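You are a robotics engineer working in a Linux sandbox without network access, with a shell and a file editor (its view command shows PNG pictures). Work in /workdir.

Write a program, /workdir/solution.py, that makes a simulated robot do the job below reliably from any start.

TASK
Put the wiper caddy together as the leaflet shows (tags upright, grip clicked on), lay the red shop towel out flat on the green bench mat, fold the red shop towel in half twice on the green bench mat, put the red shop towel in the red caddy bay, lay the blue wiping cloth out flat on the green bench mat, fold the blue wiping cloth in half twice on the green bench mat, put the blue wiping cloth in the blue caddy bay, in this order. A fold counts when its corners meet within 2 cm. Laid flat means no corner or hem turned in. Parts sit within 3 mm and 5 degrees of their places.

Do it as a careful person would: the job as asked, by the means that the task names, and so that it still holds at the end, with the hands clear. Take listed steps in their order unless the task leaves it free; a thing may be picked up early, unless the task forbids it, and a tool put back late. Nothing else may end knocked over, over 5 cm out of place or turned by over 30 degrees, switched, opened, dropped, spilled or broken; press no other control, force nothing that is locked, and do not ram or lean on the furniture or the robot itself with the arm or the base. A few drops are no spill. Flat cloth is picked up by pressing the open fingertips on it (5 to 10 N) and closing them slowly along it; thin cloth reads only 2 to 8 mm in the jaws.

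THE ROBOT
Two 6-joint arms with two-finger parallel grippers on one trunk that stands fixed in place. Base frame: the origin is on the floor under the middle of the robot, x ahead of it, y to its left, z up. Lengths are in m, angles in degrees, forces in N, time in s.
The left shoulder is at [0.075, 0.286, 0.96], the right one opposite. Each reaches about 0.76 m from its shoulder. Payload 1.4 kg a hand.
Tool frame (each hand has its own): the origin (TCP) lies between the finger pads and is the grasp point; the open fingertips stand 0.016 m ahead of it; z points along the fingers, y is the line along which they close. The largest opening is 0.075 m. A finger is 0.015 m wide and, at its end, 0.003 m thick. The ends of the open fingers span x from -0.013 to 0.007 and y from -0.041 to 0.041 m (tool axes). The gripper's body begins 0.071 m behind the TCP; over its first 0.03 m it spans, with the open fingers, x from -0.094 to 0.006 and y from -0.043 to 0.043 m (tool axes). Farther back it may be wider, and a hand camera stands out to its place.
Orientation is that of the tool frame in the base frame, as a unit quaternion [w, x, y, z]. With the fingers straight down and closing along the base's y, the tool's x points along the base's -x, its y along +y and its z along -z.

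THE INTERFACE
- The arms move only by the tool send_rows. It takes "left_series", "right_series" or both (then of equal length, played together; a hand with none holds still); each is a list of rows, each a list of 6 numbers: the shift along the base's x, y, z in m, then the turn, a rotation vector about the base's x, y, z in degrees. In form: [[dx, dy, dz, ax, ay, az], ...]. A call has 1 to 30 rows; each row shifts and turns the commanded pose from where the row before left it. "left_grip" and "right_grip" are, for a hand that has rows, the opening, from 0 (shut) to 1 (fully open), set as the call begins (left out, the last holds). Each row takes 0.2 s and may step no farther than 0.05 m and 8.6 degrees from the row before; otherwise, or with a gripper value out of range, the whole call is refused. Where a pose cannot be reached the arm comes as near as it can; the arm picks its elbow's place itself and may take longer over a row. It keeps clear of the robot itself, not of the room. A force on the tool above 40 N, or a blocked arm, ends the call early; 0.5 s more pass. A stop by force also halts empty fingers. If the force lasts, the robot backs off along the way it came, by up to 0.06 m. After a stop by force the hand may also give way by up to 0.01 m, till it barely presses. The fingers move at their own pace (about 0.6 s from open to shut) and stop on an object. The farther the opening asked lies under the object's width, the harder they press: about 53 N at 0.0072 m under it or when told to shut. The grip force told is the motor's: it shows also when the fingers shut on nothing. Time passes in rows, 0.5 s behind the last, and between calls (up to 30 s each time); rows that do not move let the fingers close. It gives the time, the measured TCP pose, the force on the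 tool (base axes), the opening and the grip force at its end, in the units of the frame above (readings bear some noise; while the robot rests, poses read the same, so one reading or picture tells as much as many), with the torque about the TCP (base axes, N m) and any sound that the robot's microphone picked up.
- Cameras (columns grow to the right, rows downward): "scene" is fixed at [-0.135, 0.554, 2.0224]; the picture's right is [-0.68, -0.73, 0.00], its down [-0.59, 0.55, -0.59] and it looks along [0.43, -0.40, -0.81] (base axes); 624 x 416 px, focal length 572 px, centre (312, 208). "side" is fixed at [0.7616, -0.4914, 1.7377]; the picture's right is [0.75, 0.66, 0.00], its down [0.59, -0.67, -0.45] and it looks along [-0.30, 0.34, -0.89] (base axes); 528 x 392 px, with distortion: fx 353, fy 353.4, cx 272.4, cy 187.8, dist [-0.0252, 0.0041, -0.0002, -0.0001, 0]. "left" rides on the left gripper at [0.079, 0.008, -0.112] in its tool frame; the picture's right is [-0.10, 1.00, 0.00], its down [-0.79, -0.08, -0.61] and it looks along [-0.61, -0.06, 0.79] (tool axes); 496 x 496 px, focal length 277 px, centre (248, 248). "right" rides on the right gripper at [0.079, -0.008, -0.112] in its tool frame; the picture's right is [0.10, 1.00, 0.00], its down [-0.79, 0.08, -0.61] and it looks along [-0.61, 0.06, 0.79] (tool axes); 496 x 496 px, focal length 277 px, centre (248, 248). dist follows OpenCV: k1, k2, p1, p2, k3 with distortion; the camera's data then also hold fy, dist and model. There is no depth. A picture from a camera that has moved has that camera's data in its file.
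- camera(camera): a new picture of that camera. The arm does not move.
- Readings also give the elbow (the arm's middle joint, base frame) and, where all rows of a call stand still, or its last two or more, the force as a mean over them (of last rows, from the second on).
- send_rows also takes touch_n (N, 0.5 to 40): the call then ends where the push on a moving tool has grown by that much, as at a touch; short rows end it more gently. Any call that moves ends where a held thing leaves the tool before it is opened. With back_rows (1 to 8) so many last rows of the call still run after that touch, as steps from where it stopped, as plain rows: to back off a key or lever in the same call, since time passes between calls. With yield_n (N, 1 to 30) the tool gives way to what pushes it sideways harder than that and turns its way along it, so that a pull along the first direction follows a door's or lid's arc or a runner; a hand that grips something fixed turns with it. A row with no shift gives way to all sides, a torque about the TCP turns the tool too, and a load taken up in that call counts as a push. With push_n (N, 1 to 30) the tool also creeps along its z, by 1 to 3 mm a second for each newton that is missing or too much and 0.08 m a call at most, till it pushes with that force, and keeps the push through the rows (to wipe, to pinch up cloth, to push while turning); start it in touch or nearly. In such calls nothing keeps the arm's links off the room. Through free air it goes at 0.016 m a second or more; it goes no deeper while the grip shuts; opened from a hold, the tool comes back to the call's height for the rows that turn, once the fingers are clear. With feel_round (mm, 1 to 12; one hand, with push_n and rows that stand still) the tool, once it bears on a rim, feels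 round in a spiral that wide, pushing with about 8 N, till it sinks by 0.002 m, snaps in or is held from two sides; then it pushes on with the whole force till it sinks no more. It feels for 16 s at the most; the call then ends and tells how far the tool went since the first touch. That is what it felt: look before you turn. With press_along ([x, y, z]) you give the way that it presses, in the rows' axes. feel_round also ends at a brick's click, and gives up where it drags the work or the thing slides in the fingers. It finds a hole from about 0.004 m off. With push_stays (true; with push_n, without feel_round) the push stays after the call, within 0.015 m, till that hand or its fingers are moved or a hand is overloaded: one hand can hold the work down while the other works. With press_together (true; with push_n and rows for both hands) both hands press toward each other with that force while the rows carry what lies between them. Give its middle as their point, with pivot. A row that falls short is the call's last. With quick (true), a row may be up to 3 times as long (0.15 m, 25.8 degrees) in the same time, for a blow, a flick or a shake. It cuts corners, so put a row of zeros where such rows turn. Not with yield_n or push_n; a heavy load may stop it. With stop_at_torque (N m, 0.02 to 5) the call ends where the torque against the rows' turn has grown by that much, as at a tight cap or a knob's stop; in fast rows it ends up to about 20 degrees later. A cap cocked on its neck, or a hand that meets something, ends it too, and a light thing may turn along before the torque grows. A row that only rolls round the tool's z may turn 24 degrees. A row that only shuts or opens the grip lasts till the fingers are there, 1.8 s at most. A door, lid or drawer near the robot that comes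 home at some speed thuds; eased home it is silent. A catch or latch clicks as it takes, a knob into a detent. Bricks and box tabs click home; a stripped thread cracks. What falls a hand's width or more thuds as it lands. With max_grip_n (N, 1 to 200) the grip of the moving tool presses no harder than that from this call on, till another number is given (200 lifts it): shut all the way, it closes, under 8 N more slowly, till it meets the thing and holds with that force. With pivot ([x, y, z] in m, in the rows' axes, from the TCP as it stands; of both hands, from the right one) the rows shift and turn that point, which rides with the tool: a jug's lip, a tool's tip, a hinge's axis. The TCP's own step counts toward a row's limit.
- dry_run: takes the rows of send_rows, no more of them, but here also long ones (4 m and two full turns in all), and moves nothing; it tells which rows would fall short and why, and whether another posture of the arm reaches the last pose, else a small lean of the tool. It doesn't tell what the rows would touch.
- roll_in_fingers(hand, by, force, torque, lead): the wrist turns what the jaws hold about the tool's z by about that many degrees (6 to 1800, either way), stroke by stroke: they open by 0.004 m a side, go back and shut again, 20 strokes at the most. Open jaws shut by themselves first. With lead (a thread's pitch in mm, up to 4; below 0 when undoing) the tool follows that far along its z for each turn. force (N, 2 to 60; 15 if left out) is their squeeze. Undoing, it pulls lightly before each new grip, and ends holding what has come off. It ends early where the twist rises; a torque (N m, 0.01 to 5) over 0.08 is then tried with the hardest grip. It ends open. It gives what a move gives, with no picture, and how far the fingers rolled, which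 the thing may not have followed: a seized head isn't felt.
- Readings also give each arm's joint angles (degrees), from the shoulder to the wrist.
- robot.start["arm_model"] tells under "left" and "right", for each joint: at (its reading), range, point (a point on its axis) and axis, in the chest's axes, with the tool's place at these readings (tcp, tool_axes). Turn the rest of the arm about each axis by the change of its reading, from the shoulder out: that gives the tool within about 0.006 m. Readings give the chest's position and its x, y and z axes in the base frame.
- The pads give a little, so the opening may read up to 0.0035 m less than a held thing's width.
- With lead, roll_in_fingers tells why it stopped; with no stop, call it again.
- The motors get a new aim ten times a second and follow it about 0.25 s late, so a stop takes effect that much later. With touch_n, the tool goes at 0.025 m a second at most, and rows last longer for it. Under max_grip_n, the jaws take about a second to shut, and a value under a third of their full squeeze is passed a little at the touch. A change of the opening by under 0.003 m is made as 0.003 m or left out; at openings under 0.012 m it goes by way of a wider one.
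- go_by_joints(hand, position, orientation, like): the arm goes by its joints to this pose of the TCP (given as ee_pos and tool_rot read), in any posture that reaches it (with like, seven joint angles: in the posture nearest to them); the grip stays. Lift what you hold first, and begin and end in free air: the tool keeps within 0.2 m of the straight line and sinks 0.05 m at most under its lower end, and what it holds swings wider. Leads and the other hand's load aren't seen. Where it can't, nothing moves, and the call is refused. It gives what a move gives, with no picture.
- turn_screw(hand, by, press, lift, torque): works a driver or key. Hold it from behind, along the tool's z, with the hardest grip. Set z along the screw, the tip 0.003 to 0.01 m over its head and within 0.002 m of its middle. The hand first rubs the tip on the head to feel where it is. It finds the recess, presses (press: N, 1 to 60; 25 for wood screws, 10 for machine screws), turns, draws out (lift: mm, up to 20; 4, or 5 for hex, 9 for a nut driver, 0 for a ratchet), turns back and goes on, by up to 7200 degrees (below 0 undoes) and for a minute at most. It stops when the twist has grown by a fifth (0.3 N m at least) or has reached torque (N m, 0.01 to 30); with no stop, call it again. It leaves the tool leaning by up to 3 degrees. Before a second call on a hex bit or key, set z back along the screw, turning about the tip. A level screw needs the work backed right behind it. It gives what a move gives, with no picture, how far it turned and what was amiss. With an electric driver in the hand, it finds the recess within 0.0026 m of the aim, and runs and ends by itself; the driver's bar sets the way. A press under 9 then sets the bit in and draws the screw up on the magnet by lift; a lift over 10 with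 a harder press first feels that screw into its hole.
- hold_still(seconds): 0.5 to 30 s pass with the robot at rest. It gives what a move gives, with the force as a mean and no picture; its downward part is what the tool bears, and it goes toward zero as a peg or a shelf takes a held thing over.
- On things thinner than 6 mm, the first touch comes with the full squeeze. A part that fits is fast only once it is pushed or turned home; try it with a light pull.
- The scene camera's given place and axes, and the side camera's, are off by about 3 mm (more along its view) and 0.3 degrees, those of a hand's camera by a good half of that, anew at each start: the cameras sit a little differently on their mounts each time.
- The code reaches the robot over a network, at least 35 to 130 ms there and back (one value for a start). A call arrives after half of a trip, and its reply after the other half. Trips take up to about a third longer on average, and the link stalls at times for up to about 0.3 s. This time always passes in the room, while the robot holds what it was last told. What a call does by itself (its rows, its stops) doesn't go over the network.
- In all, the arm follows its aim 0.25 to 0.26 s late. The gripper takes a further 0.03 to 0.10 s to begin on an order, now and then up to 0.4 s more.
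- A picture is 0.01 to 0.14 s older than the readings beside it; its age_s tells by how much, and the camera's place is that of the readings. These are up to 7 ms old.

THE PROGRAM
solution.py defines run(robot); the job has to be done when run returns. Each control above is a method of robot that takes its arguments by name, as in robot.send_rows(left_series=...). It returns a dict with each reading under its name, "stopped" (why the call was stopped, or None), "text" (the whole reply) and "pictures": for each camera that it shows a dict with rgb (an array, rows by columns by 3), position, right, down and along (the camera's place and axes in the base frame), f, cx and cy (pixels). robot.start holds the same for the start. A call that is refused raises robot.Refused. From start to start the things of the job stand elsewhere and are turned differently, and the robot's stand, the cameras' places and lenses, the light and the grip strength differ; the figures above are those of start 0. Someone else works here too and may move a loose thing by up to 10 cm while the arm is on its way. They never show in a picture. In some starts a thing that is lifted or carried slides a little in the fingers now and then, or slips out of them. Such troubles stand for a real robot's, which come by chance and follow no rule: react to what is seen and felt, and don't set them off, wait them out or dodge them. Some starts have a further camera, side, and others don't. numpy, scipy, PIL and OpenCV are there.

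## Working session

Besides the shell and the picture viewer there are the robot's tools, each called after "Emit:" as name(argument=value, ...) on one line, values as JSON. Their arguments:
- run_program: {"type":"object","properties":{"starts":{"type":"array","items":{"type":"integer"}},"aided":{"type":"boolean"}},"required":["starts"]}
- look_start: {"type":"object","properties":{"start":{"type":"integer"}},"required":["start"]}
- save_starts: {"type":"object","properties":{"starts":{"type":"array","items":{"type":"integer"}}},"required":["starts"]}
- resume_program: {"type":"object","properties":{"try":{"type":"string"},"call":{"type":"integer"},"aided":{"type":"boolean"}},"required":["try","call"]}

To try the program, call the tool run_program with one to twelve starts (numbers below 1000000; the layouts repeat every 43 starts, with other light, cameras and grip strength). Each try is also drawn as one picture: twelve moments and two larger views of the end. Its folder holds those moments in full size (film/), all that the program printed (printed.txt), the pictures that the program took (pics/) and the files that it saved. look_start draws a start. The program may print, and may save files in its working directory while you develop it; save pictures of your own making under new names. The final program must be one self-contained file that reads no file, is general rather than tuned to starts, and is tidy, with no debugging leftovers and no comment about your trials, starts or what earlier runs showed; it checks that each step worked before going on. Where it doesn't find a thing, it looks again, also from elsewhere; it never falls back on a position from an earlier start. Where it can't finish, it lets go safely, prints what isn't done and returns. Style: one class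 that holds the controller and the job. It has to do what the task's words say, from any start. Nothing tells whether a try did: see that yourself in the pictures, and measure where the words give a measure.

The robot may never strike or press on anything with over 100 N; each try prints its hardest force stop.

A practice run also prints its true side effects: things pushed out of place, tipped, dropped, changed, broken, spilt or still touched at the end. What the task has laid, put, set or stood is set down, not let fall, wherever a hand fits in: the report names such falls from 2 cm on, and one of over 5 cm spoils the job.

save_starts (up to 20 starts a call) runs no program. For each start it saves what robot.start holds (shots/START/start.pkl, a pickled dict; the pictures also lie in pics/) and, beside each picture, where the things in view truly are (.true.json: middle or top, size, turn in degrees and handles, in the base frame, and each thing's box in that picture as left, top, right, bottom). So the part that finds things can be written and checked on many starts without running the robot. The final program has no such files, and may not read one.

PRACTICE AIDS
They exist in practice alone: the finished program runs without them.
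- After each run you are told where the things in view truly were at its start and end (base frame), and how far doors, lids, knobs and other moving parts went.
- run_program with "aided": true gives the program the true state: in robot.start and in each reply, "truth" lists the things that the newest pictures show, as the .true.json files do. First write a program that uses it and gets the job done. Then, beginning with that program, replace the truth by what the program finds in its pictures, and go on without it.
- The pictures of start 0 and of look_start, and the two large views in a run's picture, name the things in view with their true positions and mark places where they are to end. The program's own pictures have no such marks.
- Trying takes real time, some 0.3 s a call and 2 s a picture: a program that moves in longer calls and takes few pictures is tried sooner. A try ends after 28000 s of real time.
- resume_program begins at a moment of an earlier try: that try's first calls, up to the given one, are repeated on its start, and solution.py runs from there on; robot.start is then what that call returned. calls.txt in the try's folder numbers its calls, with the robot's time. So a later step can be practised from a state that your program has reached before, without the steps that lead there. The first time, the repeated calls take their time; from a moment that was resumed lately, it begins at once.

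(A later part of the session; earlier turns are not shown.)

```bash
cd /workdir; cp -r src bak/src_050; ls; ls src dev exp; wc -l src/*; cat src/10_head.py
```

```text
__pycache__
bak
build.sh
dev
exp
pics
runs
shots
solution.py
src
start0
tools
v
dev:
__pycache__
acts.py
base0.py
cal004.pkl
cal004b.pkl
crop.py
devtail.py
dv.py
ed.py
f2.py
go.sh
guard.py
hands.py
im.py
kin.py
last.sh
lib.py
logbot.py
m.py
mock.py
p1.py
parts.py
pin.py
rect.py
roll.py
see.sh
see2.sh
sel.py
seq.sh
sim0.py
t1.py
t10.py
t11.py
t12.py
t13.py
t14.py
t15.py
t16.py
t17.py
t18.py
t19.py
t2.py
t20.py
t21.py
t22.py
t23.py
t24.py
t25.py
t3.py
t30.py
t31.py
t32.py
t33.py
t34.py
t35.py
t36.py
t37.py
t38.py
t39.py
t4.py
t40.py
t41.py
t5.py
t6.py
t7.py
t8.py
t9.py
tips.py
tops.py
vis0.py
zc.py
zz.py

exp:
batch042.py
batch046.py
batch1.py
common.py
drop047.py
drop048.py
e1.py
e10.py
e11.py
e12.py
e13.py
e14.py
e15.py
e16.py
e17.py
e18.py
e19.py
e2.py
e20.py
e3.py
e4.py
e5.py
e6.py
e7.py
e8.py
e9.py
r.py

src:
10_head.py
15_parts.py
20_core.py
30_assembly.py
40_cloth.py
50_fold.py
60_job.py
90_run.py
   544 src/10_head.py
   141 src/15_parts.py
   413 src/20_core.py
   404 src/30_assembly.py
   144 src/40_cloth.py
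   387 src/50_fold.py
    26 src/60_job.py
     4 src/90_run.py
  2063 total
"""Assemble the wiper caddy, then spread, fold and stow the two cloths.

Places are in metres in the bench frame: its origin is on the bench top under
the middle of the green mat, x runs away from the robot, y to its left, z up.
A pose is a pair (position, rotation matrix).
"""
import itertools
import re
from functools import partial

import cv2
import numpy as np
from scipy.ndimage import gaussian_filter1d, maximum_filter1d
from scipy.optimize import least_squares, minimize
from scipy.spatial.transform import Rotation

HANDS = ('left', 'right')
SIDE = {'left': 1, 'right': -1}
OTHER = {'left': 'right', 'right': 'left'}
X, Y, Z = np.eye(3)

# The robot.
FINGERS_DOWN = np.diag([-1.0, 1.0, -1.0])
ARM_FOOT = np.array([0.06, 0.3, 0.96])
SHOULDER_OFFSET, UPPER_ARM, WRIST_LINK = 0.02, 0.264, 0.074
FOREARM = np.array([0.245, 0.0, 0.06])
WRIST_TO_TCP = np.array([0.044, 0.0, 0.1663])
TOOL_IN_WRIST = np.array([[0.0, 0.0, 1.0], [0.0, 1.0, 0.0], [-1.0, 0.0, 0.0]])
JOINT_RANGE = np.radians([[-148, 173], [-88, 118], [30, 175], [-88, 88], [2, 178], [-118, 118]])
JOINT_STIFFNESS = np.array([80.0, 80.0, 80.0, 10.0, 10.0, 10.0])
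TRUNK_FRONT, TRUNK_TOP, NEAREST_REACH = 0.16, 0.9, 0.17
STEADY_ELBOW = np.radians(47)
FULL_OPENING = 0.075
FINGERTIP = 0.016
# Balls (x, y, z in the tool frame, radius) that cover the fingers, the gripper and its camera.
HAND_BALLS = np.array([[-0.003, 0, 0.0, 0.018], [-0.02, 0, -0.03, 0.03], [-0.02, 0.025, -0.065, 0.03],
                       [-0.02, -0.025, -0.065, 0.03], [-0.072, 0.025, -0.065, 0.03], [-0.072, -0.025, -0.065, 0.03],
                       [-0.048, 0, -0.11, 0.036], [-0.048, 0, -0.16, 0.036], [0.03, 0, -0.118, 0.014],
                       [0.077, 0, -0.118, 0.018]])
FINGER_OUTLINE = np.array([[0.004, 0, 0.018], [0.004, 0.003, 0.018], [0.003, 0.029, -0.056], [0.003, 0.029, -0.07],
                           [0.003, 0, -0.07], [-0.05, 0, -0.028], [-0.095, 0, -0.045]])
BODY_OUTLINE = np.array([[0.003, 0, -0.052], [0.003, 0.05, -0.052], [0.0, 0.05, -0.11], [0.0, 0, -0.11]])
# Spread of the terms that make up an arm's pose error, as error_terms() orders them.
ERROR_SPREAD = np.r_[[0.03] * 6, [0.01] * 3, [0.012] * 2, [0.0025] * 3, 0.0023, [0.0005] * 5,
                     [0.012] * 3, [0.003] * 12, [0.0005] * 3]
POSE_NOISE = np.r_[[0.0007] * 3, [0.0015] * 3]

# The bench, the mat, the caddy and the leaflet.
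BENCH_HEIGHT = 0.74
MAT_HALF, MAT_TOP, MAT_COLOUR = 0.165, 0.002, np.array([0.65, 1.0, 0.8])
PATCH_HALF, PATCH_TOP = np.array([0.06, 0.065]), 0.005
BAY_X = {'red': -0.0972, 'blue': 0.0972}
CADDY_HALF, CADDY_TOP = np.array([0.193, 0.1]), 0.05
CADDY_WALLS = [((0, 0.0985, 0), (0.386, 0.003, 0.05)), ((0, -0.0985, 0), (0.386, 0.003, 0.05)),
               ((0.1915, 0, 0), (0.003, 0.2, 0.05)), ((-0.1915, 0, 0), (0.003, 0.2, 0.05))]
LEAFLET_SIZE, LEAFLET_LEAN = (0.02, 0.42, 0.306), 30

# The caddy's parts: their sizes, how high their feet are in their stands, and how much of them a stand hides.
PART_SIZE = {'divider': (0.192, 0.005, 0.084), 'grip': (0.09, 0.024, 0.026),
             'red tag': (0.06, 0.004, 0.07), 'blue tag': (0.06, 0.004, 0.07)}
PART_FOOT = {'divider': 0.006, 'grip': 0.0, 'red tag': 0.006, 'blue tag': 0.006}
STAND_DEPTH = 0.02
# Where their feet belong in the caddy's frame (place and yaw), and how high above that they begin to go in.
PART_SEAT = {'divider': ((0, 0, 0.004), 90), 'grip': ((0, 0, 0.074), 90),
             'red tag': ((-0.0997, 0.1028, 0.004), 0), 'blue tag': ((0.0997, 0.1028, 0.004), 0)}
PART_MOUTH = {'divider': 0.046, 'grip': 0.014, 'red tag': 0.032, 'blue tag': 0.032}
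# How far they may be rolled over when they have fallen, the likeliest first.
PART_ROLLS = {'divider': (90, 70, 50, 25), 'grip': (78, 180), 'red tag': (90, 65, 45, 20), 'blue tag': (90, 65, 45, 20)}
PART_MATCH = 0.36
CARRY_HEIGHT = 0.19
# What the right hand looks at to find them, and its yaw for each.
OVERVIEW = (((0.0, -0.12, 0), 20), ((0.2, -0.08, 0), 20), ((0.25, -0.35, 0), -5), ((0.15, -0.48, 0), -45), ((-0.04, -0.5, 0), -75))

# The cloths, and the part of the bench that is mapped to find them.
CLOTH_SIDE, CLOTH_TOP = 0.27, 0.004
FOLDED_SIZE = CLOTH_SIDE / np.array([(1, 1), (2, 1), (2, 2)])
PINCH_WIDTH, PINCH_FORCE = 0.036, 7.0
OVERHANG, HEM_HOLD, HEM_STEP, SCOOP_ASIDE = 0.01, 0.007, 0.012, 0.015
SPREAD_STEPS, FOLD_MISSES = 50, 9
MAP_LOW, MAP_HIGH, MAP_STEP = np.array([-0.3, -0.46]), np.array([0.38, 0.6]), 0.0015


# ---------------------------------------------------------------- geometry

def unit(vector):
    vector = np.asarray(vector, float)
    return vector / (np.linalg.norm(vector, axis=-1, keepdims=True) + 1e-12)


def length(vector):
    return np.linalg.norm(vector, axis=-1)


def cross(a, b):
    return a[..., 0] * b[..., 1] - a[..., 1] * b[..., 0]


def turn(axis, degrees):
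    return from_rotvec(np.radians(degrees) * unit(axis))


def from_rotvec(vector):
    return cv2.Rodrigues(np.asarray(vector, float))[0]


def to_rotvec(rotation):
    return Rotation.from_matrix(rotation).as_rotvec()


def heading(vector):
    return np.degrees(np.arctan2(vector[1], vector[0]))


def toward(degrees):
    return np.array([np.cos(np.radians(degrees)), np.sin(np.radians(degrees)), 0.0])


def wrap(degrees, period=360):
    return (degrees + period / 2) % period - period / 2


def at_height(point, z):
    return np.array([point[0], point[1], z])


def shifted(pose, shift):
    return pose[0] + shift, pose[1]


def compose(outer, inner):
    return outer[0] + outer[1] @ inner[0], outer[1] @ inner[1]


def inverse(pose):
    return -pose[1].T @ pose[0], pose[1].T


def carried(pose, points):
    """Points given in the frame of the pose, in the outer frame."""
    return np.asarray(points, float) @ pose[1].T + pose[0]


def nudged(pose, twist, about=None):
    """The pose shifted by twist[:3] and turned by twist[3:] about a point (its origin if left out)."""
    about = pose[0] if about is None else about
    rotation = from_rotvec(twist[3:6])
    return about + twist[:3] + rotation @ (pose[0] - about), rotation @ pose[1]


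def twist_between(start, end):
    return np.r_[end[0] - start[0], to_rotvec(end[1] @ start[1].T)]


def hand_rotation(yaw, lean=0.0, lean_heading=None):
    """Fingers down and turned by yaw, then with their tips swung out toward lean_heading."""
    lean_heading = yaw if lean_heading is None else lean_heading
    return turn(toward(lean_heading - 90), lean) @ turn(Z, yaw) @ FINGERS_DOWN


def tipped(tilt):
    """The rotation that tips the upright toward a level vector by as many degrees as that is long."""
    return from_rotvec(np.radians(np.cross(Z, tilt)))


def swing_and_yaw(rotation):
    """Split a hand's rotation into the swing from straight down (a rotation vector) and the yaw."""
    swing = unit(np.cross(-Z, rotation[:, 2])) * np.arccos(np.clip(-rotation[2, 2], -1, 1))
    return swing, heading(-(from_rotvec(-swing) @ rotation)[:, 0])


def bay_floor(caddy, colour):
    """The pose of the middle of a bay's coloured floor."""
    return compose(caddy, (np.array([BAY_X[colour], 0, PATCH_TOP]), np.eye(3)))


def jacobian(function, x):
    value = function(x)
    return value, np.stack([(function(x + 1e-6 * e) - value) / 1e-6 for e in np.eye(len(x))], 1)


# ---------------------------------------------------------------- the arms, in the robot's base frame

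def arm_joints(hand, pose):
    """The joint angles for a tool pose, and the least room to a limit (below 0: out of reach)."""
    side = SIDE[hand]
    wrist = pose[0] - pose[1] @ WRIST_TO_TCP - ARM_FOOT * [1, side, 1]
    azimuth = np.arctan2(wrist[1], wrist[0])
    c, s = np.cos(azimuth), np.sin(azimuth)
    m = np.array([[c, s, 0], [-s, c, 0], [0, 0, 1]]) @ pose[1] @ TOOL_IN_WRIST.T
    pitch, sway, roll = np.arctan2(-m[2, 0], m[0, 0]), np.arcsin(np.clip(m[1, 0], -1, 1)), np.arctan2(-m[1, 2], m[1, 1])
    out = np.hypot(wrist[0], wrist[1]) - SHOULDER_OFFSET - WRIST_LINK * np.cos(pitch)
    up = wrist[2] + WRIST_LINK * np.sin(pitch)
    forearm = length(FOREARM)
    stretch = (out ** 2 + up ** 2 - UPPER_ARM ** 2 - forearm ** 2) / (2 * UPPER_ARM * forearm)
    bend = np.arccos(np.clip(stretch, -1, 1))
    shoulder = np.arctan2(out, up) - np.arctan2(forearm * np.sin(bend), UPPER_ARM + forearm * np.cos(bend))
    elbow = bend + np.arctan2(FOREARM[2], FOREARM[0])
    q = np.array([-side * azimuth, shoulder, elbow, pitch - shoulder - elbow + np.pi / 2,
                  np.pi / 2 + side * sway, -side * roll])
    return q, min((q - JOINT_RANGE[:, 0]).min(), (JOINT_RANGE[:, 1] - q).min(), 1.5 * (1 - stretch))


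def arm_axes(hand, q):
    """The direction of each joint's axis, a point on it, and the tool's pose."""
    side = SIDE[hand]
    base = from_rotvec(-side * q[0] * Z)
    upper = base @ from_rotvec(q[1] * Y)
    fore = upper @ from_rotvec((q[2] - np.pi / 2) * Y)
    link = fore @ from_rotvec(q[3] * Y)
    wrist = link @ from_rotvec(side * (q[4] - np.pi / 2) * Z)
    points = np.cumsum([ARM_FOOT * [1, side, 1], SHOULDER_OFFSET * base[:, 0], UPPER_ARM * upper[:, 2],
                        fore @ FOREARM, WRIST_LINK * link[:, 0], 0.035 * wrist[:, 0]], axis=0)
    axes = np.array([-side * Z, base[:, 1], base[:, 1], base[:, 1], side * link[:, 2], -side * wrist[:, 0]])
    tool = wrist @ from_rotvec(-side * q[5] * X) @ TOOL_IN_WRIST
    return axes, points, (points[4] + tool @ WRIST_TO_TCP, tool)


def arm_balls(hand, pose):
    """The centres and radii of balls that cover the hand and then the arm."""
    axes, points, _ = arm_axes(hand, arm_joints(hand, pose)[0])
    raised = points[2] + 0.05 * unit(np.cross(points[3] - points[2], axes[2]))
    centres = np.vstack([carried(pose, HAND_BALLS[:, :3]), points[4] + 0.066 * SIDE[hand] * axes[4],
                         np.linspace(points[3], raised, 6), np.linspace(points[2], points[1], 5)])
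    return centres, np.r_[HAND_BALLS[:, 3], 0.046, 0.052, [0.056] * 5, 0.066, [0.056] * 4]


def ball_gap(a, b):
    return (length(a[0][:, None] - b[0][None]) - a[1][:, None] - b[1][None]).min()


def jaw_points(pose, opening):
    """Points all over both fingers and the gripper's body."""
    body = np.array(list(itertools.product((-0.094, 0.006), (0, 0.043), (-0.071, -0.101))))
    ends = np.vstack([list(itertools.combinations(corners, 2)) for corners in (FINGER_OUTLINE + opening / 2 * Y, body)])
    half = np.linspace(ends[:, 0], ends[:, 1], 9).reshape(-1, 3)
    return carried(pose, np.r_[half, half * [1, -1, 1]])


def box_corners(foot, size):
    return carried(foot, np.array(list(itertools.product((-0.5, 0.5), (-0.5, 0.5), (0, 1)))) * size)


def box_gap(points, foot, size):
    """How far points lie outside a box, given by the pose under its middle and its size."""
    off = abs(carried(inverse(foot), points) - size[2] / 2 * Z) - np.array(size) / 2
    return length(np.maximum(off, 0)) + np.minimum(off.max(-1), 0)


def error_terms(hand, pose, play):
    """How the true tool moves off its reading (6 x n) with each source of error: joint zeros,
    the arm's mounting, the hand's mounting, backlash, sag under weight and eccentric encoders."""
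    q = arm_joints(hand, pose)[0]
    axes, points, _ = arm_axes(hand, q)
    joints = np.c_[np.cross(axes, pose[0] - points), axes]
    masses = np.array([1.3, 1.0, 0.45, 0.4, 0.7])
    centres = np.r_[(points[1:4] + points[2:5]) / 2, [points[5], points[5] + 0.05 * pose[1][:, 2]]]
    loads = [2 * masses[i - 1:] @ np.cross(centres[i - 1:] - points[i], -Z) @ axes[i] for i in (1, 2, 3)]
    nothing = np.zeros((3, 3))
    return np.vstack([joints, np.eye(3, 6), np.c_[np.cross([X, Y], pose[0] - points[0]), [X, Y]],
                      np.c_[nothing, pose[1].T], joints * play[:, None], joints[1:4] * np.c_[loads],
                      joints * np.sin(q)[:, None], joints * np.cos(q)[:, None], np.c_[pose[1].T, nothing]]).T


# ---------------------------------------------------------------- pictures

def project(view, points, camera=None):
    """The pixels at which a picture shows the points."""
    position, rotation = camera or view['camera']
    local = (np.asarray(points, float) - position) @ rotation
    flat = local[..., :2] / np.maximum(local[..., 2:], 1e-3)
    square = np.minimum((flat ** 2).sum(-1, keepdims=True), 2)
    return flat * (1 + square * (view['lens'][0] + square * view['lens'][1])) * view['focus'] + view['centre']


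def rays(view, pixels, camera=None):
    bent = (np.asarray(pixels, float) - view['centre']) / view['focus']
    flat = bent
    for _ in range(3 if view['lens'].any() else 0):
        square = (flat ** 2).sum(-1, keepdims=True)
        flat = bent / (1 + square * (view['lens'][0] + square * view['lens'][1]))
    return unit(np.concatenate([flat, np.ones(flat.shape[:-1] + (1,))], -1) @ (camera or view['camera'])[1].T)


def on_plane(view, pixels, z, camera=None):
    """The points at height z that a picture shows at the pixels."""
    position = (camera or view['camera'])[0]
    direction = rays(view, pixels, camera)
    return position + direction * ((z - position[2]) / np.minimum(direction[..., 2], -1e-3))[..., None]


def sample(image, pixels, outside=0):
    """The image's values between pixels."""
    pixels = np.asarray(pixels, np.float32)
    count = pixels.size // 2
    grid = np.resize(pixels, (count // 1024 + 1, 1024, 2))
    values = cv2.remap(image, grid, None, cv2.INTER_LINEAR, borderMode=cv2.BORDER_CONSTANT, borderValue=[outside] * 3)
    return values.reshape((-1,) + image.shape[2:])[:count].reshape(pixels.shape[:-1] + image.shape[2:])


def disc(radius):
    return cv2.getStructuringElement(cv2.MORPH_ELLIPSE, (2 * radius + 1, 2 * radius + 1))


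def colour_masks(rgb):
    r, g, b = np.moveaxis(cv2.GaussianBlur(rgb.astype(np.float32), (0, 0), 0.8) + 4, 2, 0)
    masks = {'green': (g > 1.18 * r) & (g > 1.07 * b),
             'red': (r > 1.3 * g) & (r > 1.3 * b) & (r - g > 2.2 * (g - b)),
             'blue': (b > 1.42 * r) & (b > 1.17 * g)}
    return {name: mask.astype(np.uint8) for name, mask in masks.items()}


def white_balance(rgb):
    """The gains that give the mat its own colour; None if the picture shows too little of it."""
    mat = rgb[cv2.erode(colour_masks(rgb)['green'] * (rgb[..., 1] > 45), disc(4)) > 0]
    return (MAT_COLOUR / np.median(mat / mat[:, 1:2], 0)).astype(np.float32) if len(mat) > 2000 else None


def outline_points(view, mask, spacing=3):
    """Points on a mask's outline, exact to a part of a pixel, where a light grey lies beyond it."""
    mask = cv2.morphologyEx(mask, cv2.MORPH_OPEN, disc(1))
    lines = [c[::spacing, 0] for c in cv2.findContours(mask, cv2.RETR_LIST, cv2.CHAIN_APPROX_NONE)[0] if len(c) > 30]
    points = np.vstack(lines + [np.zeros((0, 2))])
    points = points[((points > 5) & (points < np.array(mask.shape[::-1]) - 6)).all(1)]
    if not len(points):
        return points
    soft = cv2.GaussianBlur(mask.astype(np.float32), (0, 0), 2)
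    normals = -unit(sample(np.dstack([cv2.Sobel(soft, -1, 1, 0), cv2.Sobel(soft, -1, 0, 1)]), points))
    sideways = normals[:, None, ::-1] * [1, -1]
    for _ in range(3):
        across = points[:, None] + np.linspace(-3.5, 3.5, 15)[:, None] * normals[:, None]
        profile = sum(sample(view['image'], across + k * sideways) for k in (-1, 0, 1)) / 3
        beyond = profile[:, -2:].mean(1)
        contrast = profile[:, :2].mean(1) - beyond
        inside = ((profile - beyond[:, None]) * contrast[:, None]).sum(2) / (length(contrast)[:, None] ** 2 + 1e-6)
        offset = inside[:, 2:-2].sum(1) / 2 - 2.75
        points = points + np.clip(offset, -2, 2)[:, None] * normals
    grey = (beyond.min(1) > 70) & (beyond.max(1) < 1.3 * beyond.min(1))
    return points[grey & (abs(offset) < 0.6) & (length(contrast) > 30)]


def rectangle_misfit(view, pixels, camera, place, half):
    """How far (in pixels) outline points lie off the edge of a level rectangle."""
    points = on_plane(view, pixels, place[0][2], camera)
    off = (abs(carried(inverse(place), points)[:, :2]) - half).max(1)
    return off / length(points - camera[0]) * view['focus'][0]


def robust_fit(misfit, covariance, scales):
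    """Gauss-Newton fit from a prior that shuts out ever more of the strays; gives the
    solution, the information that the picture holds about it, and the misfit left."""
    prior = np.linalg.inv(covariance)
    x = np.zeros(len(prior))
    for scale in scales:
        off, slope = jacobian(misfit, x)
        weighted = slope.T / (1 + (off / scale) ** 2) ** 2 / scale ** 2
        information = weighted @ slope
        x = x - np.linalg.solve(information + prior, weighted @ off + prior @ x)
    return x, information, misfit(x)


def covered(view, bodies):
    """The part of a picture that convex bodies, each given by its corners, cover, with a margin."""
    mask = np.zeros(view['image'].shape[:2], np.uint8)
    for corners in bodies:
        if (unit(corners - view['camera'][0]) @ view['camera'][1][:, 2]).mean() > 0.3:
            cv2.fillConvexPoly(mask, cv2.convexHull(np.clip(project(view, corners), -3000, 3000).astype(np.int32)), 1)
    return cv2.dilate(mask, disc(4))


def hidden_pixels(view, opening, balls):
    """The part of a picture that the camera's own gripper (if it has one) and the arms' balls may hide."""
    bodies = [carried(view['tool'], outline * [1, side, 1]) for side in ((1, -1) if 'tool' in view else ())
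              for outline in (FINGER_OUTLINE + [0, opening / 2, 0], BODY_OUTLINE)]
    for centre, radius in balls:
        sight = centre - view['camera'][0]
        across = unit(np.cross(sight, view['camera'][1][:, 0]))
        bodies.append(np.array([centre + radius * turn(sight, angle) @ across for angle in range(0, 360, 30)]))
    return covered(view, bodies)


def level_grid(low, high, step, z):
    xs, ys = np.arange(low[0], high[0], step), np.arange(low[1], high[1], step)
    return np.stack(np.broadcast_arrays(xs[:, None], ys[None, :], z), -1)


def cloth_shape(colour, views):
    """A cloth as seen from above: its mask on the bench's map, outline, area, middle and corners,
    and the points of the outline beyond which no view has seen; None if there is no cloth."""
    grid = level_grid(MAP_LOW, MAP_HIGH, MAP_STEP, CLOTH_TOP)
    share, known = np.ones(grid.shape[:2], np.float32), np.zeros(grid.shape[:2], bool)
    for view in views:
        pixels = project(view, grid)
        clear = sample(view['clear'].astype(np.float32), pixels) > 0.99
        share = np.where(clear, np.minimum(share, sample(view[colour].astype(np.float32), pixels)), share)
        known |= clear
    mask = cv2.morphologyEx((known & (share > 0.5)).astype(np.uint8), cv2.MORPH_OPEN, disc(1))
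    lines = cv2.findContours(cv2.morphologyEx(mask, cv2.MORPH_CLOSE, disc(2)), cv2.RETR_EXTERNAL, cv2.CHAIN_APPROX_NONE)[0]
    line = max(lines, key=cv2.contourArea, default=None)
    if line is None or cv2.contourArea(line) * MAP_STEP ** 2 < 0.005:
        return None
    mask = cv2.drawContours(np.zeros_like(mask), [line], -1, 1, -1)
    cells = line[:, 0, ::-1]
    outline = even_loop(MAP_LOW + MAP_STEP * cells)
    return {'colour': colour, 'mask': mask, 'outline': outline, 'area': mask.sum() * MAP_STEP ** 2,
            'depth': cv2.distanceTransform(mask, cv2.DIST_L2, 5) * MAP_STEP,
            'middle': grid[mask > 0].mean(0)[:2], 'corners': outline_corners(outline),
            'unseen': (MAP_LOW + MAP_STEP * cells)[cv2.erode(known.astype(np.uint8), disc(2))[tuple(cells.T)] == 0]}


def on_map(image, points):
    return sample(image, ((np.asarray(points)[..., :2] - MAP_LOW) / MAP_STEP)[..., ::-1])


def pinch_spot(cloth, target, yaw, width):
    """The point nearest the target at which both fingertips, that far apart, come down on the cloth."""
    points = level_grid(target - 0.06, target + 0.06, 0.002, 0.0).reshape(-1, 3)
    depth = np.min([on_map(cloth['depth'], points + way * (width / 2 + 0.002) * toward(yaw + 90) + end * toward(yaw))
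                    for way in (1, -1) for end in (-0.007, 0.005)], 0)
    return points[np.argmin(length(points[:, :2] - target) + 10 * np.maximum(0.008 - depth, 0)), :2]


def even_loop(points):
    """A closed line, smoothed, running anticlockwise in steps of one millimetre."""
    points = gaussian_filter1d(points, 1.2, axis=0, mode='wrap')
    if cross(points, np.roll(points, -1, 0)).sum() < 0:
        points = points[::-1]
    points = np.r_[points, points[:1]]
    run = np.r_[0, np.cumsum(length(np.diff(points, axis=0)))]
    return np.stack([np.interp(np.arange(0, run[-1], 0.001), run, axis) for axis in points.T], 1)


def fit_line(points):
    """A point on the best line through the points, and its direction from the first toward the last."""
    middle = points.mean(0)
    direction = np.linalg.svd(points - middle, full_matrices=False)[2][0]
    return middle, direction * np.sign(direction @ (points[-1] - points[0]))


def outline_corners(outline):
    """The jutting corners of an outline, with the direction of both sides and how far each runs straight."""
    back, ahead = outline - np.roll(outline, 14, 0), np.roll(outline, -14, 0) - outline
    bend = np.degrees(np.arctan2(cross(back, ahead), (back * ahead).sum(1)))
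    corners = []
    for index in np.flatnonzero((bend > 28) & (bend == maximum_filter1d(bend, 31, mode='wrap'))):
        sides, runs = [], []
        for way in (-1, 1):
            points = outline[(index + way * np.arange(4, 400)) % len(outline)]
            sides.append(fit_line(points[:28])[1])
            runs.append(next((n for n in range(16, 390, 4)
                              if abs(cross(unit(points[n] - points[0]), points[:n] - points[0])).max() > 0.002 + 2e-5 * n),
                             390) * 0.001)
        corners.append({'index': index, 'point': outline[index], 'sides': sides, 'runs': runs,
                        'inward': unit(sides[0] + sides[1]),
                        'angle': np.degrees(np.arccos(np.clip(sides[0] @ sides[1], -1, 1)))})
    return corners


def corner_merit(corner):
    """How much a corner of the outline looks like a corner of the cloth itself, from 0 to 1."""
    square = np.exp(-((corner['angle'] - 90) / 20) ** 2)
    pointed = np.clip((100 - corner['angle']) / 30, 0, 1)
    return square * np.prod(np.minimum(1, np.array(corner['runs']) / 0.06)) + 0.35 * pointed * (1 - square)


def likely_hems(cloth):
    """Pairs of the outline's corners with their merit, those first that most look like the ends of one hem."""
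    hems = []
    for a, b in itertools.permutations(cloth['corners'], 2):
        span = b['point'] - a['point']
        between = np.roll(cloth['outline'], -a['index'], 0)[:(b['index'] - a['index']) % len(cloth['outline'])]
        bulge = cross(between - a['point'], unit(span)).max()
        share = length(span) / CLOTH_SIDE
        straight = np.exp(-bulge / 0.025) * share ** 2
        if share > 0.4:
            merit = (0.25 + corner_merit(a)) * (0.25 + corner_merit(b)) * (0.15 + straight if share < 1.05 else 0.05)
            hems.append((merit, a, b))
    return sorted(hems, key=lambda hem: -hem[0])


def cloth_corners(cloth):
    """The corners of the four-sided figure that best fits a cloth's outline: far left, near left, near right, far right."""
    outline = cloth['outline']
    yaw = wrap(cv2.minAreaRect(outline.astype(np.float32))[2], 90)
    tips = [(outline @ toward(yaw + 45 + 90 * k)[:2]).argmax() for k in range(4)]
    lines = []
    for first, last in zip(np.roll(tips, 1), tips):
        side = np.roll(outline, -first, 0)[:max((last - first) % len(outline), 12)]
        lines.append(fit_line(side[len(side) // 12:-(len(side) // 12)]))
    return np.array([a + along * cross(b - a, across) / max(cross(along, across), 0.1)
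                     for (a, along), (b, across) in zip(lines, lines[1:] + lines[:1])])


def rectangle_faults(cloth, depth, width):
    """How a cloth's outline differs from a rectangle that lies square to the robot: by how much each side
    is too long (left, near, right, far), how much of each corner is missing, and its deepest dent or bulge."""
    corners, outline = cloth_corners(cloth), cloth['outline']
    sides = np.roll(corners, -1, 0) - corners
    off = cross(outline[:, None] - corners, unit(sides)).max(1)
    return length(sides) - [depth, width] * 2, length(outline[:, None] - corners).min(0), abs(off).max()


def hem_faults(cloth):
    """For a cloth that lies nearly open: its four tips in the order of cloth_corners(), how much of each
    is turned in, and how much too short and how dented the hem is that follows each."""
    outline = cloth['outline']
    yaw = wrap(cv2.minAreaRect(outline.astype(np.float32))[2], 90)
    ends, blunt = [], []
    for k in range(4):
        diagonal = toward(yaw + 45 + 90 * k)[:2]
        out = outline @ diagonal
        ends.append(out.argmax())
        blunt.append(np.ptp(cross(outline[out > out.max() - 0.01], diagonal)) / 2 - 0.012)
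    tips = outline[ends]
    hems = np.roll(tips, -1, 0) - tips
    dents = [abs(cross(np.roll(outline, -first, 0)[:(last - first) % len(outline) + 1] - outline[first], unit(hem))).max()
             for first, last, hem in zip(ends, np.roll(ends, -1), hems)]
    return tips, np.array(blunt), CLOTH_SIDE - length(hems), np.array(dents)


def lies_flat(cloth):
    """Whether a cloth lies on the mat, square to the robot, with no corner or hem turned in."""
    tips, blunt, short, dent = hem_faults(cloth)
    return (blunt.max() < 0.007 and abs(short).max() < 0.01 and dent.max() < 0.009 and abs(tips).max() < MAT_HALF + 0.006
            and abs(wrap(heading(tips[0] - tips[1]), 90)) < 12)


def lies_folded(cloth, folds, slack):
    """Whether a cloth lies square on the mat with the outline that it has after so many clean folds."""
    sides, missing, dent = rectangle_faults(cloth, *FOLDED_SIZE[folds])
    return (sides.min() > -0.008 - slack and sides.max() < 0.011 + slack and missing.max() < 0.007 + 0.003 * folds + slack
            and dent < 0.006 + 0.002 * folds + slack and abs(cloth['outline']).max() < MAT_HALF + 0.003 + slack)


def hem_edges(view, colour, point, inward):
    """How far inward of a point a folded cloth begins, and how far the dark edge of its upper layer lies."""
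    reach = np.arange(-0.03, 0.04, 0.0005)
    lines = point + reach[:, None] * inward + np.linspace(-0.011, 0.011, 15)[:, None, None] * np.cross(Z, inward)
    cloth, light = (sample(image.astype(np.float32), project(view, lines)).reshape(3, 5, -1).mean(1)
                    for image in (view[colour], np.log(view['image'].max(2) + 10)))
    lower = reach[(cloth > 0.5).argmax(1)]
    dark = cv2.morphologyEx(light, cv2.MORPH_BLACKHAT, np.ones((1, 9))) * (reach > lower[:, None] + 0.003)
    upper = np.where(dark.max(1) > 0.08, reach[dark.argmax(1)], lower)
    say('PINCH edges', (lower * 1000).round(1), (upper * 1000).round(1), dark.max(1).round(2))
    return np.median(lower), np.median(upper)
```

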